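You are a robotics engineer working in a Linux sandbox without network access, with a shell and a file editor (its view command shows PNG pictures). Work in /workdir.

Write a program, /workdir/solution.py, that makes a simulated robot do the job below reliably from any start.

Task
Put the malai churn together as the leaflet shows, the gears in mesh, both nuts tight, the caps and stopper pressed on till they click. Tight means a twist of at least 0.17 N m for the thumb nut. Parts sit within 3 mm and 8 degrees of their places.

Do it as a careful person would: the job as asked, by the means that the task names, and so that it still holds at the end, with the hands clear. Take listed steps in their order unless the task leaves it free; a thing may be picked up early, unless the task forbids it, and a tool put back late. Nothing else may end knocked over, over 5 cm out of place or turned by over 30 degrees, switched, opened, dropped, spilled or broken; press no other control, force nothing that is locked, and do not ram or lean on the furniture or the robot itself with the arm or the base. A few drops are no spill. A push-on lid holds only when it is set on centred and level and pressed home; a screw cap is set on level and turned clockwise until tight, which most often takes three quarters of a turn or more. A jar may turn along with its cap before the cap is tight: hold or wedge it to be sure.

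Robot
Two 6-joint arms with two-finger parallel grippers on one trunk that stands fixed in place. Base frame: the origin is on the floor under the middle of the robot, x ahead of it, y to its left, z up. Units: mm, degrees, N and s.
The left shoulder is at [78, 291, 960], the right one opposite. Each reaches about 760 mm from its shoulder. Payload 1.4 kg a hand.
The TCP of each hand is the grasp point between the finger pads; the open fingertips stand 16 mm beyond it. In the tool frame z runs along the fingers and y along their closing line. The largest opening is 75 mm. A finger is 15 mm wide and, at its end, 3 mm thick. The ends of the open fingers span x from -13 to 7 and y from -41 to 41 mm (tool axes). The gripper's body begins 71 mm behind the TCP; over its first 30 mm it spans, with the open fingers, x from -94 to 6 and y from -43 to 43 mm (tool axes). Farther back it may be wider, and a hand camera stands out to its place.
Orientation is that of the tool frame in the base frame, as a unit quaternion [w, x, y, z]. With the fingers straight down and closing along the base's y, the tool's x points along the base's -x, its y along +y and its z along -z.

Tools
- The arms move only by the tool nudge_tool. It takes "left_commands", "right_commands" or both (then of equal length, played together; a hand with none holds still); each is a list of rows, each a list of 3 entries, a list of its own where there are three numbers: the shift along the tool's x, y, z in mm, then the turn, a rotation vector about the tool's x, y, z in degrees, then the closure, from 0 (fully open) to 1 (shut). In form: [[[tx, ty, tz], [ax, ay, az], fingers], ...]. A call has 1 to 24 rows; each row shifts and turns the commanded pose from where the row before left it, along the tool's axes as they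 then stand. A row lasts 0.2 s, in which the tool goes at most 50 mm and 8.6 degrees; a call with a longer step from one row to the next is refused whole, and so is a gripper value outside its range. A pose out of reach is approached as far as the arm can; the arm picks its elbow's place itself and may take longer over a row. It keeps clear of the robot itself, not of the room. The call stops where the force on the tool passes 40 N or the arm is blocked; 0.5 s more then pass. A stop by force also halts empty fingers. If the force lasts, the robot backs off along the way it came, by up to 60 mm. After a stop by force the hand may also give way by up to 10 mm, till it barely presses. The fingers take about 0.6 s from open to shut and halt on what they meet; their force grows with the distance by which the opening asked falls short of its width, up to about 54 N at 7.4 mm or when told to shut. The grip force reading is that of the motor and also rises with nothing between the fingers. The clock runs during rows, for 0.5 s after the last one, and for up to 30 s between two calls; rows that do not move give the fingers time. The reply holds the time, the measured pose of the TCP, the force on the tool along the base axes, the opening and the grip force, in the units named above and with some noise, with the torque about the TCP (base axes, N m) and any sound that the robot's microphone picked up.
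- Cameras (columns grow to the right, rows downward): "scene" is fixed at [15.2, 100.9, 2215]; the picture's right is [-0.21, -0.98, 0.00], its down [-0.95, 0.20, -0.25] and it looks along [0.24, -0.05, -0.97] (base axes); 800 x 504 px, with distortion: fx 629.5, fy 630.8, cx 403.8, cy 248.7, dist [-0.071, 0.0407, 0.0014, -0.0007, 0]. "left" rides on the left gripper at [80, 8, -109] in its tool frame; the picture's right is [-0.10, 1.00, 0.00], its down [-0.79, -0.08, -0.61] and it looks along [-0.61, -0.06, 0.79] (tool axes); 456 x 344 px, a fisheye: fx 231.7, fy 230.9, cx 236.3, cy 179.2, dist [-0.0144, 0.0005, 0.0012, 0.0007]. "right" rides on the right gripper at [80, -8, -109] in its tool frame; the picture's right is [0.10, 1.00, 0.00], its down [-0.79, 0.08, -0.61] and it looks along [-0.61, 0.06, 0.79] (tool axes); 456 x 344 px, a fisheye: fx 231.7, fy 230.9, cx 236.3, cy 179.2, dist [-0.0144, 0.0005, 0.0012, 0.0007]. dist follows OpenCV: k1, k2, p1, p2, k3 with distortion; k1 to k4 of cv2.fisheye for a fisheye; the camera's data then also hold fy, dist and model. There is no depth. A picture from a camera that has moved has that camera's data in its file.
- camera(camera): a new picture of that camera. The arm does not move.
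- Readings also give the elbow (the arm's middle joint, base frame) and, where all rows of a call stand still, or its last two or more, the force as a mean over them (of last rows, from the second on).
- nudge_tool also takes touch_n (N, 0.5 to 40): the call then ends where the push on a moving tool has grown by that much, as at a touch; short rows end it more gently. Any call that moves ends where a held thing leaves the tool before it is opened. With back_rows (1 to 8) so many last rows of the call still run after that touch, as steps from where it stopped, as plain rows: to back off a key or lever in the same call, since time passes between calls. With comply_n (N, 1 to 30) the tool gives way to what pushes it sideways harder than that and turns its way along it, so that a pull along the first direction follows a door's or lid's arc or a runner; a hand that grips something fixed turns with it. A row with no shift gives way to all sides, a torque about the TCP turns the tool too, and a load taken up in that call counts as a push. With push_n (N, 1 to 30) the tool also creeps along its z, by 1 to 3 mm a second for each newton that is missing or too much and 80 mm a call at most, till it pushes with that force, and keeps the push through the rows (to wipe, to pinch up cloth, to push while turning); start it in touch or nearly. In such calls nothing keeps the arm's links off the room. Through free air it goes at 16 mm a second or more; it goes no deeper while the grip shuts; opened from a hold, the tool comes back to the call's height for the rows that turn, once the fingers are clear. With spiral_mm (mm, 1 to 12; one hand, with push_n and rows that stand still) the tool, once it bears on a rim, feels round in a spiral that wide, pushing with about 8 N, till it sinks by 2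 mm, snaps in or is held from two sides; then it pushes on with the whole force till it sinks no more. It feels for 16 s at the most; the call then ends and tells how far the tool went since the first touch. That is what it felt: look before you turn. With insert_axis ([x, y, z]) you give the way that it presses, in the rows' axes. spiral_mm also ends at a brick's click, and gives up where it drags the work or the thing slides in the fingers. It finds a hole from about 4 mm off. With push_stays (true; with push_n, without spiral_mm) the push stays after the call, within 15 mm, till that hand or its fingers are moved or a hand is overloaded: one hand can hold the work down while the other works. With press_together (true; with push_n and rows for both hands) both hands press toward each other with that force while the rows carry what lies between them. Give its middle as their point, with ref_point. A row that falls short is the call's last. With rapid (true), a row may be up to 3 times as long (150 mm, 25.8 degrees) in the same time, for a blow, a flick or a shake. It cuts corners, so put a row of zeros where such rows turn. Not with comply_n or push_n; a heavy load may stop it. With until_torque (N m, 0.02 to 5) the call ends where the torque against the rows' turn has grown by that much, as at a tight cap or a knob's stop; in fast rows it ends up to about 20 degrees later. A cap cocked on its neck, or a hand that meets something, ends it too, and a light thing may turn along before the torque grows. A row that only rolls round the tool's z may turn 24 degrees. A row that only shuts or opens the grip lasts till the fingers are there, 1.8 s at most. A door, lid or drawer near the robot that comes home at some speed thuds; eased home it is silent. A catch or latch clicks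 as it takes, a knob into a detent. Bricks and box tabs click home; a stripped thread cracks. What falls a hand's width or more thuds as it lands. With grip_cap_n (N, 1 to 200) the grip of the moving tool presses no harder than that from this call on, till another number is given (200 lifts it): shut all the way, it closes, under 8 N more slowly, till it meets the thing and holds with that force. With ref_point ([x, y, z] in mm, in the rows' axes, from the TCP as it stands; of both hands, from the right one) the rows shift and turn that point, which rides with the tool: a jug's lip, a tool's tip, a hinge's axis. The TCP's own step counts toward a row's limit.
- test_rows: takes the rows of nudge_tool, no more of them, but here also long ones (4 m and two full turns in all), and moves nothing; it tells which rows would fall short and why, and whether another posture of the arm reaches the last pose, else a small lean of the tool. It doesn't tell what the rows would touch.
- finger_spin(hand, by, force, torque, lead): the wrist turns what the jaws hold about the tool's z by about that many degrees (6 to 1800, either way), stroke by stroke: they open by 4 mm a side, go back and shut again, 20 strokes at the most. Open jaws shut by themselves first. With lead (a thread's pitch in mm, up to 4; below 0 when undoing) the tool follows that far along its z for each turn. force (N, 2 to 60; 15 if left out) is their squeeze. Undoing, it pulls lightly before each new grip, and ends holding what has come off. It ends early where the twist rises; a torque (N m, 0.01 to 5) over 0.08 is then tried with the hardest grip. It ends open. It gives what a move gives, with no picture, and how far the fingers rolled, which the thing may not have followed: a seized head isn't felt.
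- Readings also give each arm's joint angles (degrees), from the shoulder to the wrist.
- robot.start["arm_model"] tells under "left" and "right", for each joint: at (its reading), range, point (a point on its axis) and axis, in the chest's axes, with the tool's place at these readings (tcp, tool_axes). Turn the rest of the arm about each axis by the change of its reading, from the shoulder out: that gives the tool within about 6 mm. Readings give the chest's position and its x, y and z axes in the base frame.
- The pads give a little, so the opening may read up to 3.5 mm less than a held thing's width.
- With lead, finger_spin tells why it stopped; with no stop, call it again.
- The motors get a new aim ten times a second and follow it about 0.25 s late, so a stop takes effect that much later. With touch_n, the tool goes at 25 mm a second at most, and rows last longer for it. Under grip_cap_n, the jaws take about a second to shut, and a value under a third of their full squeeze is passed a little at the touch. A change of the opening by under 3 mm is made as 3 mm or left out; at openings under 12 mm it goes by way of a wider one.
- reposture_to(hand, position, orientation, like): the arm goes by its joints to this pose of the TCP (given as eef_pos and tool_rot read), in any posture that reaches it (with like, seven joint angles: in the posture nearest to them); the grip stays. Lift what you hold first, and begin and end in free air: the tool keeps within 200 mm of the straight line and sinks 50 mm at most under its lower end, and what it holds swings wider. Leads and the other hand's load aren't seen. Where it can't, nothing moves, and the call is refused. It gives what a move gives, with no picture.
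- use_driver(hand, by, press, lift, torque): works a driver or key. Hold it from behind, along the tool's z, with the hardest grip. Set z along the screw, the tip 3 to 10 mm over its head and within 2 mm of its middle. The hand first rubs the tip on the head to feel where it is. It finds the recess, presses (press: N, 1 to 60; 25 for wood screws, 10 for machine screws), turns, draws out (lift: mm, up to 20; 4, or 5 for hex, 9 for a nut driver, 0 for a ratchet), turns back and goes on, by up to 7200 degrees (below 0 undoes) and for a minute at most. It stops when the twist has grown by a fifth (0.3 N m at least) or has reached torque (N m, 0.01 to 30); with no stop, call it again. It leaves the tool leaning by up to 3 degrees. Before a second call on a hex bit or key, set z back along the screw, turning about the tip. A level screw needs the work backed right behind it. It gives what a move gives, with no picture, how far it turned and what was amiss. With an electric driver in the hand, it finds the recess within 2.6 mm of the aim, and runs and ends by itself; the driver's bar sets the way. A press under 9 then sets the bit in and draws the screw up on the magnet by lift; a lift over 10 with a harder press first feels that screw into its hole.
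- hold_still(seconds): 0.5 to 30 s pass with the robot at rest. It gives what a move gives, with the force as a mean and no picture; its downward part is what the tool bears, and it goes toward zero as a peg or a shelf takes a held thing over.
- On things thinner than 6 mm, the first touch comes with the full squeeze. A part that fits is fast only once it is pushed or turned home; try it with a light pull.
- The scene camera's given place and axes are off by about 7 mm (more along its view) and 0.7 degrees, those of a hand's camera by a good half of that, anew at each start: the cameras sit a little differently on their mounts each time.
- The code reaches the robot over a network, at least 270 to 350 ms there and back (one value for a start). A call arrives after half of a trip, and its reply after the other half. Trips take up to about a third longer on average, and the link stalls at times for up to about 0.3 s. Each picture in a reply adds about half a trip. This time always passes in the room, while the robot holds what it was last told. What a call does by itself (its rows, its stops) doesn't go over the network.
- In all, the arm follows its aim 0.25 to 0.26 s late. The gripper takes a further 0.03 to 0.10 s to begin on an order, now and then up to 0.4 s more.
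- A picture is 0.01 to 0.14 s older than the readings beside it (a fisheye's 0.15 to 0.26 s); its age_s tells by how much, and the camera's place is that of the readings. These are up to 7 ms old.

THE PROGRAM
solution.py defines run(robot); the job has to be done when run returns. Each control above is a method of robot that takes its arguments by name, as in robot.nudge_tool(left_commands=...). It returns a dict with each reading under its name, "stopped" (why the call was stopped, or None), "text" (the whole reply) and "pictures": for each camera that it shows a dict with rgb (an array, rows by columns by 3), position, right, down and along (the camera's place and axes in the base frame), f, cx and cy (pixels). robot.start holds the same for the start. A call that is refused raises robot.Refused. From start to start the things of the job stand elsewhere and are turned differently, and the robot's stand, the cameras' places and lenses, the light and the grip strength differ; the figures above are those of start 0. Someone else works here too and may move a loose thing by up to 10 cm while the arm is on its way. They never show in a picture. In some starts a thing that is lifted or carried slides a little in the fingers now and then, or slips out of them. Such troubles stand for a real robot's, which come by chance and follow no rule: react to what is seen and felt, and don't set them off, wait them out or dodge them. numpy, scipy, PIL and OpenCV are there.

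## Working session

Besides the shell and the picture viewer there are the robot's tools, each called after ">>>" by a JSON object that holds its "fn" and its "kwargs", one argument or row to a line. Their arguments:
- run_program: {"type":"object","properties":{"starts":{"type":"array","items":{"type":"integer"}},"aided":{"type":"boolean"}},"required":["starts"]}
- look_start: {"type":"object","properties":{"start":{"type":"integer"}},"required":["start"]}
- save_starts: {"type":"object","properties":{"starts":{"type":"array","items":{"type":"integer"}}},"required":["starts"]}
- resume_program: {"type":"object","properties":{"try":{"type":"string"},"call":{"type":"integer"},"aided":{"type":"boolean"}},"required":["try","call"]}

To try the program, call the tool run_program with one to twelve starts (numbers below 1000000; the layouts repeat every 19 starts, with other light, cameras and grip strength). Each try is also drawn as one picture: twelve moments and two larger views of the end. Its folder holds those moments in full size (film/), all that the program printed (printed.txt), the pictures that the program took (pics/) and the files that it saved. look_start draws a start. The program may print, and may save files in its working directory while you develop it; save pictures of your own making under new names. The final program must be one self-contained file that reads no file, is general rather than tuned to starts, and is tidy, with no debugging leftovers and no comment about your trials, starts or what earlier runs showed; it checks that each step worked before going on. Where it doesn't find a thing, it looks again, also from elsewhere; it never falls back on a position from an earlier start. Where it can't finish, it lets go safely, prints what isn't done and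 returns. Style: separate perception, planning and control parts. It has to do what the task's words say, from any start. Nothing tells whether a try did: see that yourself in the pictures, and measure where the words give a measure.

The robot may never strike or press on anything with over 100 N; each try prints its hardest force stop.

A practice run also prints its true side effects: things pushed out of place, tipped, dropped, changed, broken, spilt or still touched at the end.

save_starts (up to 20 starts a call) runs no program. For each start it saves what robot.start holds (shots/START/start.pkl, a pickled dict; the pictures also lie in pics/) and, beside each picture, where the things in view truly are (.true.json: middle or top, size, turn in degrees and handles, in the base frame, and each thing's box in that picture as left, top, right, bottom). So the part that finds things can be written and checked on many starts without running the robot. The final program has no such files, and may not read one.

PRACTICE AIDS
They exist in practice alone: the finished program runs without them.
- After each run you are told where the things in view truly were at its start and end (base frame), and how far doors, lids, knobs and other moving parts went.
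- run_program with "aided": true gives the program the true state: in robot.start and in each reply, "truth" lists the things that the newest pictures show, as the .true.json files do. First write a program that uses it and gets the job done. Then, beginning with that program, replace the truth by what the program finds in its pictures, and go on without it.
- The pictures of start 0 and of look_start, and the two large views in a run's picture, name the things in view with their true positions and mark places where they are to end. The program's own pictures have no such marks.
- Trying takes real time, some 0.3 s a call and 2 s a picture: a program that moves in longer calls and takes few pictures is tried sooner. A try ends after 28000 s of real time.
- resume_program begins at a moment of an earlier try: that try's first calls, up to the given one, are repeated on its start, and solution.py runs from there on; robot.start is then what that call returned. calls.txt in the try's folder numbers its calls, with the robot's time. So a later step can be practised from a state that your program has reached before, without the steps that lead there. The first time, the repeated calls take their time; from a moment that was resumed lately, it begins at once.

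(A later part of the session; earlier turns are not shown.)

```bash
cd /workdir; cat src/a_geometry.py src/b_things.py
```

```text
"""Puts the malai churn together with two arms, guided by the hand cameras.

Parts of this file: geometry, models (the things and the robot), perception, planning, control, the job.
Units: mm, degrees, N. Poses are 4 x 4 matrices in the base frame unless said otherwise.
"""
import copy
import functools
import itertools
import math

import cv2
import numpy as np
from scipy.linalg import block_diag
from scipy.spatial.distance import cdist
from scipy.spatial.transform import Rotation

# ======================================================================================================
# Geometry
# ======================================================================================================

EX, EY, EZ = np.eye(3)
DOWN = np.diag([-1.0, 1.0, -1.0])


def unit(v):
    v = np.asarray(v, float)
    return v / np.maximum(np.linalg.norm(v, axis=-1, keepdims=True), 1e-12)


def wrap(angle, period=360.0):
    return (angle + period / 2) % period - period / 2


def ramp(x, low, high):
    return np.clip((x - low) / (high - low), 0, 1)


def heading(v):
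    return math.degrees(math.atan2(v[1], v[0]))


def angle_between(a, b):
    return math.degrees(math.acos(np.clip(unit(a) @ unit(b), -1, 1)))


def rot(v):
    return cv2.Rodrigues(np.radians(np.asarray(v, float)))[0]


def rotvec(R):
    return np.degrees(cv2.Rodrigues(np.ascontiguousarray(R))[0].ravel())


def swing(a, b):
    """The smallest rotation that takes direction a to direction b."""
    axis = np.cross(a, b)
    if np.linalg.norm(axis) < 1e-9:
        axis = np.cross(a, [0.6, 0.8, 0.0])
    return rot(unit(axis) * angle_between(a, b))


def pose(p=(0, 0, 0), R=None):
    T = np.eye(4)
    T[:3, 3] = p
    if R is not None:
        T[:3, :3] = R
    return T


def upright(p, yaw=0.0):
    return pose(p, rot(EZ * yaw))


def inv(T):
    return np.linalg.inv(T)


def apply(T, P):
    return np.asarray(P, float) @ T[:3, :3].T + T[:3, 3]


def shifted(T, d):
    return pose(T[:3, 3] + d, T[:3, :3])


def nudged(T, x):
    """T shifted by x[:3] and turned about its own origin by x[3:], both along the outer axes."""
    return pose(T[:3, 3] + x[:3], rot(x[3:]) @ T[:3, :3])


def difference(T, origin):
    """The x for which nudged(origin, x) is T."""
    return np.concatenate([T[:3, 3] - origin[:3, 3], rotvec(T[:3, :3] @ origin[:3, :3].T)])


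def tilt(T):
    return angle_between(T[:3, 2], EZ)


def lean(tool):
    return 180 - tilt(tool)


def level_distance(a, b):
    return np.linalg.norm(np.asarray(a)[..., :2] - np.asarray(b)[..., :2], axis=-1)


def strongest(options):
    """Of tuples that begin with a score, the one with the highest score, or None."""
    return max(options, key=lambda option: option[0], default=None)


def circle(r, x=0.0, y=0.0, n=36):
    a = np.arange(n) * 2 * np.pi / n
    return np.c_[x + r * np.cos(a), y + r * np.sin(a)]


def hexagon(flats):
    return circle(flats / math.sqrt(3), n=6)


def rectangle(x0, x1, y0, y1):
    return np.array([[x1, y1], [x0, y1], [x0, y0], [x1, y0]], float)


def toothed(teeth, profile):
    """An outline that repeats profile, a list of (share of the pitch, radius)."""
    share, r = np.array(profile).T
    a = (np.arange(teeth)[:, None] + share) * 2 * np.pi / teeth
    return np.c_[(r * np.cos(a)).ravel(), (r * np.sin(a)).ravel()]


def eared(r, reach, half, rounded=False, n=30):
    """The outline of a disc with two opposite tabs along x."""
    a = np.linspace(1, -1, n + 1) * (math.asin(half / r) - np.pi / 2) + np.pi / 2
    end = np.linspace(-np.pi / 2, np.pi / 2, 13)
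    tab = np.c_[reach - half + half * np.cos(end), half * np.sin(end)] if rounded else [[reach, -half], [reach, half]]
    side = np.vstack([tab, np.c_[r * np.cos(a), r * np.sin(a)]])
    return np.vstack([side, -side])


def prism(z0, z1, outline, *holes, top=None):
    """A slice of a solid; with top, its outline tapers to that one on the way up."""
    return z0, z1, [(outline, outline if top is None else top)] + [(h[::-1], h[::-1]) for h in holes]


class Solid:
    """A union of prisms, kept as points along its edges and as a stack of distance maps."""

    def __init__(self, *prisms, spacing=1.2, cell=0.25):
        self.prisms, self.cell = prisms, cell
        self.sample_edges(spacing)
        self.low, self.high = self.points.min(0) - 1, self.points.max(0) + 1
        self.middle = (self.low + self.high) / 2
        self.radius = np.linalg.norm(self.points - self.middle, axis=1).max()
        self.rasterise()
        self.find_exposed_edges()

    def sample_edges(self, spacing):
        rows = []
        for z0, z1, loops in self.prisms:
            for low, high in loops:
                A, B = np.c_[low, np.full(len(low), z0)], np.c_[high, np.full(len(low), z1)]
                side = unit(np.cross(np.roll(A, -1, 0) - A, B - A))
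                flat = np.tile(EZ, (len(A), 1))
                for a, b, other in ((A, np.roll(A, -1, 0), -flat), (B, np.roll(B, -1, 0), flat),
                                    (A, B, np.roll(side, 1, 0))):
                    length = np.linalg.norm(b - a, axis=1)
                    count = np.maximum(1, np.round(length / spacing + 0.013)).astype(int)
                    i = np.repeat(np.arange(len(a)), count)
                    t = (np.arange(len(i)) - (np.cumsum(count) - count)[i] + 0.5) / count[i]
                    rows.append(np.c_[a[i] + (b - a)[i] * t[:, None], unit(b - a)[i], side[i], other[i],
                                      (length / count)[i]])
        rows = np.vstack(rows)
        self.points, self.tangents, self.n1, self.n2 = (rows[:, i:i + 3].copy() for i in (0, 3, 6, 9))
        self.lengths = rows[:, 12]

    def rasterise(self):
        self.levels = np.unique([z for p in self.prisms for z in p[:2]])
        self.corner = self.low[:2] - 2 * self.cell
        size = np.ceil((self.high - self.low)[:2] / self.cell).astype(int) + 5
        self.volume = np.zeros((len(self.levels) + 1, size[1], size[0]), bool)
        for z0, z1, loops in self.prisms:
            outlines = [np.round((top - self.corner) / self.cell * 16).astype(np.int32) for _, top in loops]
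            mask = cv2.fillPoly(np.zeros(size[::-1], np.uint8), outlines, 1, shift=4)
            self.volume[np.searchsorted(self.levels, z0) + 1:np.searchsorted(self.levels, z1) + 1] |= mask > 0
        reach = lambda mask: cv2.distanceTransform(mask.astype(np.uint8), cv2.DIST_L2, 5)
        self.maps = np.array([reach(~mask) - reach(mask) for mask in self.volume[1:-1]]) * self.cell

    def find_exposed_edges(self):
        self.sharp = (self.n1 * self.n2).sum(1) < 0.85
        probe = lambda a, b: self.contains(self.points + 2 * self.cell * (a * self.n1 + b * self.n2))
        corner, beside, below = probe(1, 1), probe(1, -1), probe(-1, 1)
        level = np.abs(self.tangents[:, 2]) < 1e-6
        standing = self.sharp & corner & ~beside & level
        self.exposed = standing | ~(corner | self.sharp & (beside | below))
        self.n2[standing] *= -1
        self.outward = unit(self.n1 + self.n2)
        self.concave = standing | self.sharp & ~level & (np.cross(self.n2, self.n1)[:, 2] < 0)

    def cells(self, P):
        at = (P[..., :2] - self.corner) / self.cell
        held = np.clip(at, 0, np.array(self.volume.shape[:0:-1]) - 1)
        return np.rint(held[..., 1]).astype(int), np.rint(held[..., 0]).astype(int), (at - held) * self.cell

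    def contains(self, P):
        row, column, _ = self.cells(P)
        return self.volume[np.searchsorted(self.levels, P[..., 2]), row, column]

    def distance(self, P):
        """Signed distance of each point from the solid."""
        row, column, beyond = self.cells(P)
        flat, beyond = self.maps[:, row, column], np.linalg.norm(beyond, axis=1)
        flat = np.where(beyond > 0, np.hypot(flat, beyond), flat)
        height = np.maximum(self.levels[:-1, None] - P[:, 2], P[:, 2] - self.levels[1:, None])
        return (np.hypot(np.maximum(flat, 0), np.maximum(height, 0)) + np.minimum(np.maximum(flat, height), 0)).min(0)

    def hides(self, P, eye):
        """Which of the points have some of the solid between them and the eye."""
        d = eye - P
        d = np.where(np.abs(d) < 1e-9, 1e-9, d)
        a, b = (self.low - P) / d, (self.high - P) / d
        near, far = np.minimum(a, b).max(1).clip(0, 1), np.maximum(a, b).min(1).clip(0, 1)
        hit = far > near
        if hit.any():
            steps = int(((far - near) * np.linalg.norm(d, axis=1))[hit].max() / 1.5) + 3
            t = near[hit, None] + (far - near)[hit, None] * np.linspace(0, 1, steps)
            hit[hit] = self.contains(P[hit, None] + t[..., None] * d[hit, None]).any(1)
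        return hit

    def visible(self, eye):
        """Indices of the edge points seen from the eye, and which of them lie on an occluding edge."""
        d = eye - self.points
        f1, f2 = (d * self.n1).sum(1) > 0, (d * self.n2).sum(1) > 0
        i = np.flatnonzero(((f1 != f2) & ~self.concave | self.sharp & f1 & f2) & self.exposed)
        i = i[~self.hides(self.points[i] + 2 * self.cell * self.outward[i], eye)]
        return i, f1[i] != f2[i]


class Body:
    """A solid at a pose."""

    def __init__(self, name, solid, T):
        self.name, self.solid, self.T, self.flat = name, solid, T, True

    @property
    def middle(self):
        return apply(self.T, self.solid.middle)

    def at(self, T):
        return Body(self.name, self.solid, T)

    def turned(self, yaw):
        return self.at(self.T @ upright(0 * EZ, yaw))

    def distance(self, P):
        return self.solid.distance(apply(inv(self.T), P))


class Held:
    """A body that a hand has taken from its origin and holds by a grip, at the pose T in the tool frame."""

    def __init__(self, body, grip, T):
        self.body, self.origin, self.grip, self.T = body, body.T, grip, T

    def body_at(self, tool):
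        return self.body.at(tool @ self.T)


def move(things, T):
    for thing in things:
        thing.T = T @ thing.T


# ======================================================================================================
# Models: the things
# ======================================================================================================

TIP = 16.0  # how far the fingertips stand beyond the TCP
PAD = (TIP - 4) * EZ  # the point between the fingers that pinches small parts
TABLE = 740.0
BOARD_TOP = 750.0
SLAB = Solid(prism(845, 897, rectangle(-80, 164, -428, 428)), spacing=20, cell=2)
BOARD = Solid(prism(0, 9.8, rectangle(-139.1, 139.1, -124.1, 124.1)), spacing=4, cell=1)
LEAFLET = Solid(*[prism(z, z + 45, rectangle(0.55 * z - 5, 205, -218, 218)) for z in range(0, 270, 45)], spacing=30, cell=3)

STUD, AXLE, FILLER, HANDLE = 73.2, 44.1, -36.1, 22.7  # distances from the middle of pot, lid or crank gear
SOCKET_TOP, RIM, STUD_TOP = 26.4, 85.5, 104.3
COLLAR, SPINDLE_TOP = 20.5, 120.5
LID_TOP, BOSS_TOP, AXLE_TOP = 6.0, 11.5, 37.3
PITCH, TIGHT = 1.0, 0.17  # of the nuts: mm a turn, and N m
NUT_PINCH, NUT_OPENING = 10.0 * EZ, 47.0
HOLDER = (90.5, 70.7)  # the spindle's holder, from the middle of its board


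def gear(teeth, *flank):
    """A gear's outline; flank lists (share of the pitch, radius) from a tooth's tip to its root."""
    return toothed(teeth, [(-share, r) for share, r in flank[::-1]] + list(flank))


def pin(z0, z1, z2, r, tip, x=0.0, y=0.0):
    return prism(z0, z1, circle(r, x, y, 24)), prism(z1, z2, circle(r, x, y, 24), top=circle(tip, x, y, 24))


def cap(r, tip):
    return Solid(prism(0, 11.6, circle(r), circle(5.2)), prism(11.6, 15.1, circle(r), top=circle(tip)))


SOLIDS = {
    "pot": Solid(prism(0, 2.8, circle(56.3, n=72)), prism(2.8, 84, circle(56.3, n=72), circle(54.5, n=72)),
                 prism(84, RIM, eared(58.2, 84.1, 11.3), circle(54.7, n=72)),
                 prism(RIM, STUD_TOP, circle(2.5, STUD, n=16)), prism(RIM, STUD_TOP, circle(2.5, -STUD, n=16)),
                 prism(2.8, SOCKET_TOP, circle(10.8), circle(4.8, n=24)), spacing=2.0, cell=0.4),
    "holder": Solid(prism(0, 18.3, circle(12), circle(4.8, n=24))),
    "spindle": Solid(prism(0, COLLAR, circle(4, n=24)), prism(COLLAR, 24.7, circle(8.9)), prism(24.7, 117.7, hexagon(8.1)),
                     prism(117.7, SPINDLE_TOP, hexagon(8.1), top=hexagon(5.1))),
    "paddle": Solid(prism(0, 18.3, circle(10.9), hexagon(8.75)[::-1, ::-1]), prism(0, 18.3, rectangle(8, 45, -1.75, 1.75)),
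                    prism(0, 18.3, rectangle(-45, -8, -1.75, 1.75))),
    "spacer": Solid(prism(0, 8, circle(9.85), circle(5.55))),
    "lid": Solid(prism(0, LID_TOP, eared(59.3, 86.4, 13.1, True), circle(3.7, STUD, n=16), circle(3.7, -STUD, n=16),
                       circle(8.4), circle(10.4, 0, FILLER)), prism(LID_TOP, BOSS_TOP, circle(9.1, 0, AXLE)),
                 *pin(BOSS_TOP, 35.3, AXLE_TOP, 4.9, 3.8, y=AXLE), spacing=2.0, cell=0.4),
    "ring": Solid(prism(0, 4, circle(11.35), circle(5.55))),
    "bush": Solid(prism(0, 6.2, circle(8), circle(5.55)), prism(6.2, 13.9, circle(11.8), circle(5.55))),
    "stopper": Solid(prism(0, 6, circle(10)), prism(6, 15.8, circle(13))),
    "nut": Solid(prism(0, 4.3, circle(7.5), circle(4)), prism(4.3, 15.1, circle(12.55), circle(4))),
    "crank": Solid(prism(0, 9.1, gear(26, (0.03, 33.7), (0.16, 31.85), (0.3, 28.25)), circle(5.65)),
                   prism(9.1, 12.7, circle(8.8), circle(5.65)), *pin(9.1, 38, 42.1, 7.4, 5.1, y=HANDLE)),
    "gear": Solid(prism(0, 10.1, gear(10, (0.04, 14.25), (0.13, 13.07), (0.33, 9.4)), hexagon(8.7)),
                  prism(10.1, 18.1, circle(9.2), hexagon(8.7))),
    "spindle cap": cap(7.95, 5.2),
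    "axle cap": cap(9.1, 6.3),
}


class Kind:
    """How a loose part looks and may lie.

    patch: the radius of its coloured patch; yaws: turns to try when it stands; twins: turns that leave its outline
    alike; sides: ways to lie on its side; leans: tilts at which it may rest on a board's edge; rights: the tilt from
    which it surely falls back onto its foot."""

    def __init__(self, colour, patch, height, yaws=(0,), twins=(), sides=(rot(EY * 90),), leans=(15, 28, 40, 54, 68),
                 rights=20, two_faced=False):
        self.colour, self.patch, self.centre, self.yaws, self.twins = colour, patch, EZ * height, yaws, twins
        self.sides, self.leans, self.rights, self.two_faced = sides, leans, rights, two_faced
        self.round = len(yaws) == 1


KINDS = {
    "lid": Kind("teal", 55, 4, range(0, 180, 10), (0, 180), (), (8,), 10),
    "crank": Kind("red", 30, 5, (0, 7), [k * 360 / 26 for k in range(26)], (), (9, 16)),
    "paddle": Kind("blue", 13, 9.15, range(0, 180, 10), (), [rot(EY * a) @ rot(EX * 90) for a in (11.7, 0, -11.7)], (12, 30),
                   35, True),
    "spacer": Kind("red", 10, 4, rights=35, two_faced=True),
    "gear": Kind("yellow", 12, 8, (0, 18), range(0, 180, 36), rights=30),
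    "bush": Kind("yellow", 12, 8),
    "nut": Kind("black", 11, 9),
    "axle cap": Kind("black", 11, 7.5),
    "spindle cap": Kind("orange", 8, 7.5),
    "stopper": Kind("grey", 12, 9),
    "ring": Kind("white", 11, 2, rights=35, two_faced=True),
}
LOOKALIKES = [("gear", "bush"), ("nut", "axle cap"), ("stopper", "ring")]
WEIGHTS = {"pot": 11.0, "spindle": 0.5, "lid": 0.8, "crank": 0.4}  # N; the other parts weigh next to nothing
ANY_YAW = range(0, 360, 15)
SLANTS = (0, 13, -13, 26, -26)


class Grip:
    """A way to hold a part: the tool's pose T in the part's frame, the pinched point and the part's width there.

    The tool may end up higher by slack."""

    def __init__(self, T, pinch, width, slack=1.0, cost=0.0):
        self.T, self.pinch, self.width, self.slack, self.cost = T, np.array(pinch, float), width, slack, cost


def from_above(width, tips, slack=2.0, at=(0, 0), yaws=ANY_YAW):
    """Grips round the upright line through at, plumb or slanting, with the fingertips at the height tips."""
    grips, pinch = [], np.array([*at, tips + 4])
    for slant, yaw in itertools.product(SLANTS, yaws):
        R, offset = rot(EZ * yaw) @ rot(-EY * slant) @ DOWN, slant / 10
        reach = (4 - (5.6 - abs(offset)) * abs(R[2, 0])) / -R[2, 2]
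        grips.append(Grip(pose(pinch - R @ [offset, 0, TIP - reach], R), pinch, width, slack, abs(slant) / 5))
    return grips


def from_any_side(width, pinch, closings=None, reaches=(9, 6, 3), offsets=(0, 3, -3, -6)):
    """Grips that pinch a point along one of the closing lines, with the fingertips past it by one of the reaches."""
    for closing in np.c_[circle(1, n=24), np.zeros(24)] if closings is None else closings:
        for angle in range(0, 360, 10):
            z = rot(closing * angle) @ (EX if closing[2] else -EZ)
            R = np.array([np.cross(closing, z), closing, z]).T
            for reach, offset in itertools.product(reaches, offsets):
                if offset >= -3 - 0.9 * reach:
                    cost = (9 - reach + abs(offset)) / 3 + 8 * abs(closing[1] * closing[2])
                    yield Grip(pose(pinch + R @ [-offset, 0, reach - TIP], R), pinch, width, cost=cost)


def turned_about_z(axis, yaws):
    return [rot(EZ * yaw) @ axis for yaw in yaws]


ACROSS_PADDLE = (0, 180, 15, -15, 165, 195, 30, -30, 150, 210)
ACROSS_BLADE = [rot(EX * skew) @ EZ for skew in (0, 180, 18, -18, 162, 198)]
UPRIGHT_GRIPS = {
    "spindle": from_above(8.1, 88.0, 4, yaws=range(0, 360, 60)),
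    "paddle": from_above(21.8, 7.0, 3, yaws=ACROSS_PADDLE),
    "spacer": from_above(19.7, 1.0),
    "lid": from_above(9.8, 15.0, at=(0, AXLE)),
    "ring": from_above(22.7, 0.0, 0.5),
    "bush": from_above(23.6, 8.0, 1.7),
    "stopper": from_above(26.0, 8.5),
    "nut": from_above(25.1, 5.0, 2.5),
    "crank": from_above(14.8, 18.0, 3, (0, HANDLE)),
    "gear": from_above(18.4, 11.5, 1.5),
    "spindle cap": from_above(15.9, 3.5),
    "axle cap": from_above(18.2, 3.5),
}
PINCHES = {
    "pot": [(4.5, (55.4 * c, 55.4 * s, 76), turned_about_z(np.array([c, s, 0]), (0, 180)), (9,), (0,))
            for c, s in circle(1, n=12) if abs(s) > 0.6],
    "spindle": [(8.1, (0, 0, 100), turned_about_z(EY, range(0, 360, 60)))],
    "paddle": [(21.8, (0, 0, 12), turned_about_z(EY, ACROSS_PADDLE)), (18.3, (25, 0, 9.15), ACROSS_BLADE, (7, 4), (0,)),
               (18.3, (-25, 0, 9.15), ACROSS_BLADE, (7, 4), (0,))],
    "spacer": [(19.7, (0, 0, 4))],
    "lid": [(9.8, (0, AXLE, 24))],
    "ring": [(22.7, (0, 0, 2), None, (6, 3, 1.5))],
    "bush": [(23.6, (0, 0, 10))],
    "stopper": [(26.0, (0, 0, 11))],
    "nut": [(25.1, (0, 0, 9.7))],
    "crank": [(14.8, (0, HANDLE, 27))],
    "gear": [(28.0, (0, 0, 5.5))],
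    "spindle cap": [(15.9, (0, 0, 7))],
    "axle cap": [(18.2, (0, 0, 7))],
}


class Place:
    """Where a part goes: onto its host at xy and the height z, turned by one of the yaws.

    It gets there through mouths, each a host and the height of its top, and is let go drop above its seat.
    Then it may have to be pressed or screwed home."""

    def __init__(self, name, host, xy, z, mouths, yaws=ANY_YAW, drop=0.0, home=None):
        self.name, self.host, self.xy, self.z, self.mouths = name, host, xy, z, mouths
        self.yaws, self.drop, self.home = yaws, drop, home


MIDDLE = (0, 0)
ON_SPINDLE, ON_AXLE, IN_LID, ON_STUDS = ("spindle", SPINDLE_TOP), ("lid", AXLE_TOP), ("lid", LID_TOP), ("pot", STUD_TOP)
LEAFLET_STEPS = [
    Place("spindle", "pot", MIDDLE, SOCKET_TOP - COLLAR, [("pot", SOCKET_TOP)], (30, 210)),
    Place("paddle", "spindle", MIDDLE, 24.7, [ON_SPINDLE], (-30, 150), 12),
    Place("spacer", "spindle", MIDDLE, 43.0, [ON_SPINDLE], drop=6),
    Place("paddle", "spindle", MIDDLE, 51.0, [ON_SPINDLE], (30, 210), 4),
    Place("lid", "pot", MIDDLE, RIM, [ON_SPINDLE, ON_STUDS], (0, 180)),
    Place("ring", "lid", (0, AXLE), BOSS_TOP, [ON_AXLE], drop=4),
    Place("bush", "lid", MIDDLE, LID_TOP - 6.2, [ON_SPINDLE, IN_LID], home="push"),
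    Place("stopper", "lid", (0, FILLER), LID_TOP - 6.0, [IN_LID], home="click"),
    Place("nut", "pot", (STUD, 0), RIM + LID_TOP, [ON_STUDS], drop=6, home="screw"),
    Place("nut", "pot", (-STUD, 0), RIM + LID_TOP, [ON_STUDS], drop=6, home="screw"),
    Place("crank", "lid", (0, AXLE), BOSS_TOP + 4, [ON_AXLE], (0,)),
    Place("gear", "spindle", MIDDLE, 93.4, [ON_SPINDLE], range(0, 360, 60)),
    Place("spindle cap", "spindle", MIDDLE, 112.0, [ON_SPINDLE], home="click"),
    Place("axle cap", "lid", (0, AXLE), 28.2, [ON_AXLE], home="click"),
]
```

```bash
cd /workdir; cat src/c_robot.py src/d_perception.py
```

```text
# ======================================================================================================
# Models: the robot
# ======================================================================================================

HANDS = ("left", "right")
REAL_JOINTS = [0, 1, 3, 4, 5, 6]
SQUARE = np.array([0.0, 0.0, 90.0, 90.0, 90.0, 0.0])  # the posture in which all axes lie along the base's
OPEN = 75.0

# A finger, level by level from its tip: z, far x, near x, inner y and outer y (y from the pad).
FINGER = np.array([
    [16, -5.5, 5.6, 0.0, 2.9], [12, -9.4, 6.0, 0.0, 3.5], [6, -14.3, 5.9, 0.0, 4.6], [-2, -21.5, 5.8, 0.2, 6.1],
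    [-12, -30.6, 6.0, 0.8, 7.7], [-22, -39.0, 6.0, 1.3, 11.8], [-32, -48.4, 6.0, 2.0, 16.0],
    [-42, -58.4, 6.0, 2.8, 20.3], [-50, -74.0, 6.0, 3.0, 23.2], [-56, -92.0, 6.0, 3.0, 24.5],
    [-80, -92.0, 6.0, 3.0, 28.0]])


def finger_balls():
    balls, z = [], TIP - 1.3
    while z > -66:
        far, near, inner, outer = (np.interp(-z, -FINGER[:, 0], FINGER[:, k]) for k in range(1, 5))
        r = (outer - inner) / 2
        count = math.ceil((near - far - 2 * r) / (1.3 * r)) + 1
        balls += [[x, inner + r, z, 1.15 * r] for x in np.linspace(far + r, near - r, count)]
        z -= 1.3 * r
    return np.array(balls)


FINGER_BALLS = finger_balls()
PALM_BALLS = np.array([[x, y, -88, 20] for x in (-80, -56, -32, -8) for y in (-30, -10, 10, 30)]
                      + [[-44, 0, z, 36] for z in (-110, -140, -170)]
                      + [[x, 0, -118, 18] for x in (0, 20, 40, 60)] + [[80, 0, -116, 28]], float)


def hand_balls(width):
    """Balls (x, y, z, radius) that cover the hand, in the tool frame."""
    finger = FINGER_BALLS + [0, width / 2, 0, 0]
    return np.vstack([finger, finger * [1, -1, 1, 1], PALM_BALLS])


def carried(T, balls):
    return np.c_[apply(T, balls[:, :3]), balls[:, 3]]


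class Kinematics:
    """One arm. Its errors: six joint offsets, four joints' give under gravity, its foot's pose, its hand's length."""

    USUAL_ERRORS = np.array([0, 0.1, 0.15, 0, 0, 0, 0.06, -0.12, 0.32, 0.1, -2.5, -0.5, -3.4, 0, -0.95, 0, -3.0])
    ERROR_SPREAD = np.array([0.7, 0.6, 0.5, 2.6, 2.4, 2.6, 0.02, 0.04, 0.08, 0.1, 14, 5, 4, 0.2, 0.3, 0.1, 1.0])
    ZEROED_AT = np.array([0.0, 30.0, 95.0, 54.0, 90.0, 0.0])  # in this posture the TCP is read almost truly
    MASSES = np.array([1.0, 1.0, 0.4, 0.4, 0.7])

    def __init__(self, model, chest):
        self.limits = np.array(model["range"])[REAL_JOINTS]
        self.zero = np.array(model["at"])[REAL_JOINTS]
        self.axes = unit(np.array(model["axis"])[REAL_JOINTS])
        self.points = np.array(model["point"])[REAL_JOINTS] + chest
        self.tool = pose(model["tcp"] + chest, Rotation.from_matrix(np.array(model["tool_axes"]).T).as_matrix())
        self.tool, axes, self.points = self.chain(SQUARE)
        self.axes, self.zero = np.round(axes), SQUARE
        self.foot = self.points[0]
        self.wrist = np.array([self.points[5, 0], self.foot[1], self.points[4, 2]])
        self.errors = self.USUAL_ERRORS.copy()
        slopes = self.slopes(self.ZEROED_AT, np.eye(4))[:3]
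        self.weight = np.diag(self.ERROR_SPREAD ** -2.0) + slopes.T @ slopes / 1.2 ** 2

    def chain(self, q):
        """The tool's pose as the robot reads it, and each joint's axis and a point on it."""
        R, p = np.eye(3), np.zeros(3)
        axes, points = np.empty((6, 3)), np.empty((6, 3))
        for j, angle in enumerate(q - self.zero):
            axes[j], points[j] = R @ self.axes[j], R @ self.points[j] + p
            R = R @ rot(self.axes[j] * angle)
            p = points[j] - R @ self.points[j]
        return pose(p, R) @ self.tool, axes, points

    def nominal(self, q):
        return self.chain(q)[0]

    def jacobian(self, q, point=(0, 0, 0)):
        """Shift of a point of the tool, and turn of the tool, for a degree of each joint."""
        T, axes, points = self.chain(q)
        return np.vstack([np.radians(np.cross(axes, apply(T, point) - points)).T, axes.T])

    def gravity(self, q):
        """The torque of the arm's own weight about each joint, in N m."""
        T, axes, p = self.chain(q)
        centres = np.array([(p[1] + p[2]) / 2, (p[2] + p[3]) / 2, p[3], p[4], apply(T, [-44, 0, -100])])
        beyond = np.triu(np.ones((6, 5)), -1) * self.MASSES
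        arm = beyond @ centres - beyond.sum(1)[:, None] * p
        return (arm[:, 0] * axes[:, 1] - arm[:, 1] * axes[:, 0]) * 9.81e-3

    def deviation(self, load, errors):
        return errors[:6] + np.concatenate([[0], errors[6:10], [0]]) * load

    def footing(self, errors):
        return nudged(pose(self.foot), errors[10:16]) @ pose(-self.foot)

    def fk(self, q, errors=None, load=None):
        """Where the tool truly is at these joint readings."""
        errors = self.errors if errors is None else errors
        load = self.gravity(q) if load is None else load
        return self.footing(errors) @ self.nominal(q + self.deviation(load, errors)) @ pose(EZ * errors[16])

    def slopes(self, q, frame):
        """How a frame on the tool moves for a unit of each of the errors."""
        load = self.gravity(q)
        at = self.fk(q, load=load) @ frame
        moved = [self.fk(q, self.errors + 0.05 * e, load) @ frame for e in np.eye(len(self.errors))]
        return np.array([difference(T, at) for T in moved]).T / 0.05

    def ik(self, T, margin=5.0):
        """The joint readings that truly bring the tool to T, or None."""
        M = inv(self.footing(self.errors)) @ T @ inv(self.tool @ pose(EZ * self.errors[16]))
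        w = apply(M, self.wrist) - self.foot
        azimuth = math.atan2(w[1], w[0])
        R = rot(-EZ * math.degrees(azimuth)) @ M[:3, :3]
        pitch, side, roll = math.atan2(R[0, 2], R[2, 2]), -math.asin(R[1, 2]), math.atan2(R[1, 0], R[1, 1])
        flat = lambda v: complex(v[0], -v[2])
        upper, fore = flat(self.points[2] - self.points[1]), flat(self.points[3] - self.points[2])
        span = (complex(math.hypot(w[0], w[1]), -w[2]) - flat(self.points[1] - self.foot)
                - flat(self.wrist - self.points[3]) * np.exp(1j * pitch))
        stretch = (abs(span) ** 2 - abs(upper) ** 2 - abs(fore) ** 2) / (2 * abs(upper) * abs(fore))
        if abs(stretch) > math.cos(math.radians(15 + 3 * margin)):
            return None
        elbow = math.acos(stretch) - np.angle(fore / upper)
        shoulder = np.angle(span / (upper + fore * np.exp(1j * elbow)))
        turns = np.degrees([azimuth, shoulder, elbow, pitch - shoulder - elbow, side, roll])
        q = SQUARE + self.axes.sum(1) * wrap(turns)
        q = q - self.deviation(self.gravity(q), self.errors)
        return q if np.all((q > self.limits[:, 0] + margin) & (q < self.limits[:, 1] - margin)) else None

    def link_balls(self, q):
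        """Balls (x, y, z, radius) that cover the arm from its foot to the elbow, and from there to the wrist."""
        _, axes, p = self.chain(q + self.errors[:6])
        wrist = p[4] + axes[4] * ((p[5] - p[4]) @ axes[4])
        upper = [[*p[0], 60]] + [[*(p[1] + (p[2] - p[1]) * t), 55] for t in (0, 0.2, 0.4, 0.6)]
        fore = [[*(p[2] + (p[3] - p[2]) * t), 55] for t in (0, 0.25, 0.5, 0.75, 1)]
        fore += [[*wrist, 42], [*(p[4] + 35 * axes[4]), 48], [*((p[3] + p[4]) / 2), 48]]
        return [carried(self.footing(self.errors), np.array(balls)) for balls in (upper, fore)]


# ======================================================================================================
# Perception: pictures, and fitting solids to their edges
# ======================================================================================================

LINEAR = np.round((np.arange(256) / 255) ** 2.2 * 65535).astype(np.uint16)
VIEW_SLOP = np.diag(np.array([0.4, 0.4, 0.4, 0.1, 0.1, 0.1]) ** 2)  # how far a camera may be from its modelled pose


def camera_pose(picture):
    axes = np.array([picture["right"], picture["down"], picture["along"]]).T
    return pose(picture["position"], Rotation.from_matrix(axes).as_matrix())


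def sample(image, uv):
    flat = uv.reshape(len(uv), -1, 2).astype(np.float32)
    values = cv2.remap(image, flat, None, cv2.INTER_LINEAR, borderMode=cv2.BORDER_REPLICATE)
    return values.reshape(uv.shape[:-1] + image.shape[2:]).astype(np.float32)


def fill_hull(mask, uv, value):
    cv2.fillConvexPoly(mask, cv2.convexHull(np.round(uv * 16).astype(np.int32)), value, shift=4)


def tints(light):
    """Maps of the colours that matter, from a picture in linear light in which the bare table is 1."""
    r, g, b = cv2.split(cv2.pow(light.astype(np.float32) / 5, 1 / 2.2))
    grey = (r + g + b) / 3
    small = cv2.resize(np.uint8(np.clip(200 * grey, 0, 255)), None, fx=0.25, fy=0.25, interpolation=cv2.INTER_AREA)
    bright = np.log((grey + 0.03) / (cv2.resize(cv2.medianBlur(small, 25), grey.shape[::-1]) / np.float32(200) + 0.03))
    u, v = (r - g) / (3 * grey + 0.12), (b - g) / (3 * grey + 0.12)
    red, blue = ramp(u + 1.5 * v, 0.06, 0.14) * ramp(u, 0.08, 0.14), ramp(v, 0.06, 0.12)
    orange, yellow = ramp(u + 0.55 * v, 0.08, 0.12) * (1 - red), ramp(-v - 1.1 * u, 0, 0.05) * ramp(-v, 0.09, 0.15)
    dull = ramp(u, 0.075, 0.05) * ramp(np.abs(v), 0.07, 0.045)
    soft_u, soft_v = (cv2.GaussianBlur(c, (0, 0), 1.0) for c in (u, v))
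    return {"red": red, "blue": blue, "orange": orange, "yellow": yellow, "teal": ramp(-u, 0.05, 0.11) * (1 - blue),
            "black": ramp(bright, -0.4, -0.7) * (1 - np.maximum.reduce([red, blue, orange, yellow])),
            "white": ramp(bright, 0.1, 0.3) * dull * ramp(u, 0.005, 0.015), "paper": ramp(grey, 0.5, 0.65) * ramp(u, 0.01, 0.02) * dull,
            "grey": ramp(soft_u + soft_v, 0.008, 0.02) * dull * ramp(bright, -0.9, -0.6), "table": ramp(np.abs(soft_u), 0.024, 0.012)}


@functools.lru_cache(maxsize=48)
def tint_of(view, colour):
    return np.uint8(255 * tints(view.light / view.arm.white)[colour])


def softened(view):
    return cv2.GaussianBlur(255 * cv2.pow(view.light / np.float32(65535), 1 / 2.2), (0, 0), 0.8)


def woodness(view):
    r, g, b = cv2.split(softened(view))
    return ramp((r - b) / (r + g + b + 30), 0.05, 0.15)


def steepness(view):
    grey = np.log(softened(view).mean(2) + 30)
    return np.tanh(cv2.magnitude(cv2.Sobel(grey, -1, 1, 0), cv2.Sobel(grey, -1, 0, 1)))


@functools.lru_cache(maxsize=5)
def ridges(view):
    """For eight directions, how clearly each pixel lies on or next to an edge that runs across that direction."""
    level = 258 * cv2.pow(view.light / np.float32(65535) + 0.01, 0.45)
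    gx, gy = (cv2.Sobel(level, -1, *order, scale=1 / 8) for order in ((1, 0), (0, 1)))
    xx, xy, yy = ((a * b).sum(2) for a, b in ((gx, gx), (gx, gy), (gy, gy)))
    whole = xx + yy + 1e-3
    crest = ramp(whole / cv2.dilate(whole, np.ones((3, 3))), 0.4, 0.85) * whole / (whole + 5 ** 2) * view.valid
    across = [(xx * c * c + 2 * xy * c * s + yy * s * s) / whole for c, s in circle(1, n=16)[:8].tolist()]
    return np.array([np.uint8(255 * cv2.GaussianBlur(crest * ramp(share, 0.7, 0.92), (0, 0), 1.1)) for share in across])


class View:
    """A picture of a hand camera, with the state of its arm at the time."""

    def __init__(self, picture, arm, strangers):
        self.light = cv2.GaussianBlur(LINEAR[picture["rgb"]], (0, 0), 0.6)
        self.focal, self.centre = np.array([picture["f"], picture["fy"]]), np.array([picture["cx"], picture["cy"]])
        self.lens = np.concatenate([np.asarray(picture["dist"], float)[::-1], [1.0]])
        self.arm, self.q, self.width, self.strangers = arm, arm.q.copy(), arm.width, strangers
        self.held, self.torques = arm.held, arm.kin.gravity(self.q)
        self.locate()
        self.mask_robot()

    def locate(self):
        self.T = self.arm.kin.fk(self.q, load=self.torques) @ self.arm.mount

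    @property
    def tool(self):
        return self.T @ inv(self.arm.mount)

    def mask_robot(self):
        """Leaves valid what is neither the lens's rim, nor the own hand, nor the other arm."""
        valid = np.zeros(self.light.shape[:2], np.uint8)
        cv2.circle(valid, tuple(np.rint(self.centre).astype(int).tolist()), 230, 1, -1)
        seen = lambda P: self.pixels(apply(inv(self.arm.mount), P))
        for side in (1, -1):
            rings = [seen([[x, side * (self.width / 2 + y), z] for x in (far, near) for y in (inner, outer)])
                     for z, far, near, inner, outer in FINGER]
            for a, b in zip(rings, rings[1:]):
                fill_hull(valid, np.vstack([a, b]), 0)
        fill_hull(valid, seen([[x, y, z] for x in (-90, 8) for y in np.linspace(-75, 75, 7) for z in (-64, -130)]), 0)
        X = apply(inv(self.T), self.strangers[:, :3])
        for x, r in zip(X, self.strangers[:, 3] * self.focal[0] / np.linalg.norm(X, axis=1)):
            if x[2] > 0:
                cv2.circle(valid, tuple(np.rint(self.pixels(x)).astype(int).tolist()), int(1.15 * r) + 3, 0, -1)
        self.valid = cv2.erode(valid, np.ones((3, 3), np.uint8), borderValue=0, borderType=cv2.BORDER_CONSTANT)

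    def tint(self, colour):
        """How much each pixel looks like the colour (0 to 1)."""
        return tint_of(self, colour) / np.float32(255)

    def pixels(self, X):
        r = np.maximum(np.hypot(X[..., 0], X[..., 1]), 1e-9)
        t = np.arctan2(r, X[..., 2])
        return X[..., :2] * (t * np.polyval(self.lens, t * t) / r)[..., None] * self.focal + self.centre

    def project(self, P):
        return self.pixels(apply(inv(self.T), P))

    def rays(self, uv):
        e = (np.asarray(uv, float) - self.centre) / self.focal
        t = bent = np.maximum(np.linalg.norm(e, axis=-1, keepdims=True), 1e-9)
        for _ in range(3):
            t = bent / np.polyval(self.lens, t * t)
        return np.concatenate([e / bent * np.sin(t), np.cos(t)], -1) @ self.T[:3, :3].T

    def on_level(self, uv, z):
        d = self.rays(uv)
        return self.T[:3, 3] + d * (z - self.T[2, 3]) / np.minimum(d[..., 2:], -1e-3)

    def shows(self, uv):
        ij = np.rint(uv).astype(int)
        return self.valid[ij[..., 1].clip(0, len(self.valid) - 1), ij[..., 0].clip(0, self.valid.shape[1] - 1)] > 0


class Edges:
    """Points on a model's edges, as a camera at pose T sees them."""

    def __init__(self, view, T, points, tangents, outward, lengths):
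        self.view, self.points = view, points
        X = apply(inv(T), points)
        self.uv = view.pixels(X)
        flow = (view.pixels(X[:, None] + 0.01 * T[:3, :3]) - self.uv[:, None]) / 0.01
        self.flow, along = flow, np.einsum("nij,ni->nj", flow, tangents)
        normals = unit(along)[:, ::-1] * [1, -1]
        gain = np.einsum("nij,nj->ni", flow, normals)
        sign = np.where((gain * outward).sum(1) < 0, -1.0, 1.0)[:, None]
        self.normals, self.gain = normals * sign, gain * sign
        self.shares = np.minimum(np.linalg.norm(along, axis=1) * lengths / 2.5, 1.0)

    def seek(self, reach, tint=None, masked=True):
        """Finds the picture's edge beside each point. A tint (0 to 1) tells which pixels look like the model."""
        steps = np.arange(-reach - 1, reach + 1.01, 0.5)
        grid = self.uv[:, None] + steps[:, None] * self.normals[:, None]
        beside = self.normals[:, None, ::-1] * [1, -1]
        profile = sum(sample(self.view.light if tint is None else tint, grid + k * beside) for k in (-1, 0, 1)) / 3
        if tint is None:
            level = profile.mean((1, 2))[:, None] / 65535 + 0.01
            slope = np.linalg.norm(profile[:, 2:] - profile[:, :-2], axis=2) / 565 / level ** 0.55
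        else:
            slope = np.maximum(profile[:, :-2] - profile[:, 2:], 0) * 150
        peak = (slope[:, 1:-1] >= slope[:, :-2]) & (slope[:, 1:-1] > slope[:, 2:])
        if masked:
            peak &= self.view.shows(grid[:, 2:-2])
        steps, height = steps[2:-2], slope[:, 1:-1]
        k = np.argmax(peak * height / (height + 15) * np.exp(-0.5 * (steps / (0.6 * reach)) ** 2), axis=1)
        i = np.arange(len(k))
        a, b, c = slope[i, k], slope[i, k + 1], slope[i, k + 2]
        self.strengths = peak[i, k] * b * b / (b * b + 10 ** 2)
        self.offsets = peak[i, k] * (steps[k] + 0.25 * (a - c) / np.minimum(a - 2 * b + c, -1e-6))
        scale = reach / 4
        self.weights = self.shares * self.strengths / (1 + (self.offsets / scale) ** 2) / max(scale, 0.5) ** 2
        return self

    def match(self, shifts):
        """For each shift of the model, how much of the edges' length comes to lie on edges of the picture."""
        view, step = self.view, len(self.uv) // 150 + 1
        ways = np.rint(np.arctan2(self.normals[::step, 1], self.normals[::step, 0]) * 8 / np.pi).astype(int) % 8
        uv = (self.uv[::step, None] + 0.5 + shifts @ self.flow[::step]).astype(int).clip(0, np.array(view.valid.shape[::-1]) - 1)
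        return step * self.shares[::step] @ ridges(view)[ways[:, None], uv[..., 1], uv[..., 0]] / 255

    def equations(self, origin):
        """Normal equations for shifting the model and turning it about the origin."""
        A = np.c_[self.gain, np.radians(np.cross(self.points - origin, self.gain))]
        return (A.T * self.weights) @ A, (A.T * self.weights) @ self.offsets

    def support(self, within=0.7):
        """How much of the edges' length the picture bears out, and their whole length."""
        return np.array([self.shares @ (self.strengths * np.exp(-0.5 * (self.offsets / within) ** 2)), self.shares.sum()])


def edges_of(body, view, others=(), outline_only=False):
    """The edges of a body that a view shows, or None."""
    solid, eye, R = body.solid, view.T[:3, 3], body.T[:3, :3]
    i, occluding = solid.visible(apply(inv(body.T), eye))
    i = i[occluding] if outline_only else i
    i = i[view.shows(view.project(apply(body.T, solid.points[i])))]
    for other in others:
        into = inv(other.T)
        P, seen_from = apply(into @ body.T, solid.points[i]), apply(into, eye)
        i = i[~other.solid.hides(P + 1.8 * unit(seen_from - P), seen_from)]
    if len(i) < 4:
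        return None
    return Edges(view, view.T, apply(body.T, solid.points[i]), solid.tangents[i] @ R.T, solid.outward[i] @ R.T,
                 solid.lengths[i])


def support(body, views, others=(), reach=2):
    """The share of a body's edges that the views bear out."""
    seen = [edges_of(body, view, others) for view in views]
    borne, whole = sum((edges.seek(reach).support(0.35 * reach) for edges in seen if edges), np.array([0.0, 3.0]))
    return borne / whole


def lattice(reach, heights=(0,)):
    """Level shifts by up to reach, at each of the heights."""
    steps = np.linspace(-reach, reach, 2 * min(round(reach), 9) + 1)
    return np.array(list(itertools.product(steps, steps, heights)))


def slide(body, views, others, shifts):
    """Moves a body by that one of the shifts with which its edges match best. Returns how well they do."""
    seen = [edges for edges in (edges_of(body, view, others) for view in views) if edges]
    scores = sum((edges.match(shifts) for edges in seen), np.zeros(len(shifts))) / sum((e.shares.sum() for e in seen), 10.0)
    body.T = shifted(body.T, shifts[np.argmax(scores)])
    return scores.max()


def loosened(H, b, slop):
    """Normal equations of a view, given that its camera's pose has the covariance slop."""
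    M = np.linalg.inv(np.eye(6) + H @ slop)
    return M @ H, M @ b


def information(spread, R=None, lever=(0, 0, 0)):
    """The weight of a guess of a pose that is off by spread: shifts, then turns, along the axes of R.

    The turns are about the point at lever from the pose's origin."""
    A = np.eye(6)
    A[:3, 3:] = np.radians(np.cross(np.eye(3), lever)).T
    A = np.kron(np.eye(2), np.eye(3) if R is None else R.T) @ A / np.asarray(spread, float)[:, None]
    return A.T @ A


def fit(body, views, weight, others=(), reaches=(4, 3, 2, 2), guess=None, riders=(), slop=VIEW_SLOP):
    """Moves a body onto its edges in the views, held to the guess by weight. Returns the share borne out.

    Others may hide the body. Riders move with it, and their edges count too."""
    guess, group = body.T if guess is None else guess, [body, *riders]
    for reach in reaches:
        H, b, tally = weight.copy(), -weight @ difference(body.T, guess), np.array([0.0, 3.0])
        for view in views:
            Hv, bv = np.zeros((6, 6)), np.zeros(6)
            cargo = [view.held.body_at(view.tool)] if view.held and view.held.body is not body else []
            for member in group:
                edges = edges_of(member, view, [o for o in others if o is not member] + cargo)
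                if edges is not None:
                    Hm, bm = edges.seek(reach).equations(body.T[:3, 3])
                    Hv, bv, tally = Hv + Hm, bv + bm, tally + edges.support()
            Hv, bv = loosened(Hv, bv, slop)
            H, b = H + Hv, b + bv
        move(group, nudged(body.T, np.linalg.solve(H, b)) @ inv(body.T))
    return tally[0] / tally[1]


# ======================================================================================================
# Perception: where the cameras sit and where the arms truly are
# ======================================================================================================

def finger_outline(width):
    """The fingers' outline as the hand's own camera sees it: points, tangents, outward directions, lengths."""
    z, far, near, inner, outer = FINGER[:8].T
    corners = np.vstack([np.c_[far, inner, z][6::-1], [[near[0], inner[0], z[0]]], np.c_[near, outer, z]])
    sides = np.diff(corners, axis=0)
    count = np.ceil(np.linalg.norm(sides, axis=1) / 1.2).astype(int)
    points = np.vstack([c + s * (np.arange(n)[:, None] + 0.5) / n for c, s, n in zip(corners, sides, count)])
    points = points + [0, width / 2, 0]
    tangents = np.repeat(unit(sides), count, axis=0)
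    outward = np.cross(tangents, points - [80, 0, -109])
    both = lambda v: np.vstack([v, v * [1, -1, 1]])
    return both(points), both(tangents), both(outward), np.full(2 * len(points), 1.2)


def find_mount(views, given):
    """The camera's pose on its hand, from pictures of the fingers at several openings, and the share borne out."""
    weight, mount = information([3.3, 2.3, 4.3, 0.25, 0.2, 0.15]), given
    darks = [np.clip((0.09 - v.light.max(2) / np.float32(65535)) / 0.06, 0, 1) for v in views]
    for reach in (28, 22, 16, 12, 8, 5, 3, 3, 2, 2, 2):
        H, b, tally = weight.copy(), -weight @ difference(mount, given), np.zeros(2)
        for view, dark in zip(views, darks):
            edges = Edges(view, mount, *finger_outline(view.width)).seek(reach, dark if reach > 3 else None, False)
            Hv, bv = edges.equations(mount[:3, 3])
            H, b, tally = H + Hv, b - bv, tally + edges.support()
        mount = nudged(mount, np.linalg.solve(H, b))
    return mount, tally[0] / tally[1]


def calibrate(arms, views, landmarks, others, reaches):
    """Adjusts the arms' errors and the landmarks' places on the table till all views agree."""
    n, level = len(Kinematics.USUAL_ERRORS), [0, 1, 5]
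    first = {arm: k * n for k, arm in enumerate(arms)}
    base = n * len(arms)
    weight = block_diag(*[arm.kin.weight for arm in arms], np.eye(3 * len(landmarks)) / 50 ** 2)
    slopes = {view: -view.arm.kin.slopes(view.q, np.eye(4)) for view in views}
    woods = {view: woodness(view) for view in views} if reaches[0] > 5 else {}
    for reach in reaches:
        H, tally = weight.copy(), np.array([0.0, 1.0])
        b = -weight[:, :base] @ np.concatenate([arm.kin.errors - Kinematics.USUAL_ERRORS for arm in arms])
        for view, (k, mark) in itertools.product(views, enumerate(landmarks)):
            edges = edges_of(mark, view, [o for o in others if o is not mark], bool(woods) and reach > 3)
            if edges is None:
                continue
            origin = view.tool[:3, 3]
            edges.seek(reach, woods.get(view) if reach > 3 else None)
            Hv, bv = loosened(*edges.equations(origin), VIEW_SLOP * max(1.0, reach / 3) ** 2)
            J = np.zeros((6, len(weight)))
            J[:, first[view.arm]:first[view.arm] + n] = slopes[view]
            J[level, base + 3 * k + np.arange(3)] = 1
            J[:3, base + 3 * k + 2] = np.radians(np.cross(EZ, origin - mark.T[:3, 3]))
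            H, b, tally = H + J.T @ Hv @ J, b + J.T @ bv, tally + edges.support()
        x = np.linalg.solve(H, b)
        for arm in arms:
            arm.kin.errors = arm.kin.errors + x[first[arm]:first[arm] + n]
        for mark, (dx, dy, turn) in zip(landmarks, x[base:].reshape(-1, 3)):
            mark.T = nudged(mark.T, np.array([dx, dy, 0, 0, 0, turn]))
        for view in views:
            view.locate()
    return tally[0] / tally[1]
```

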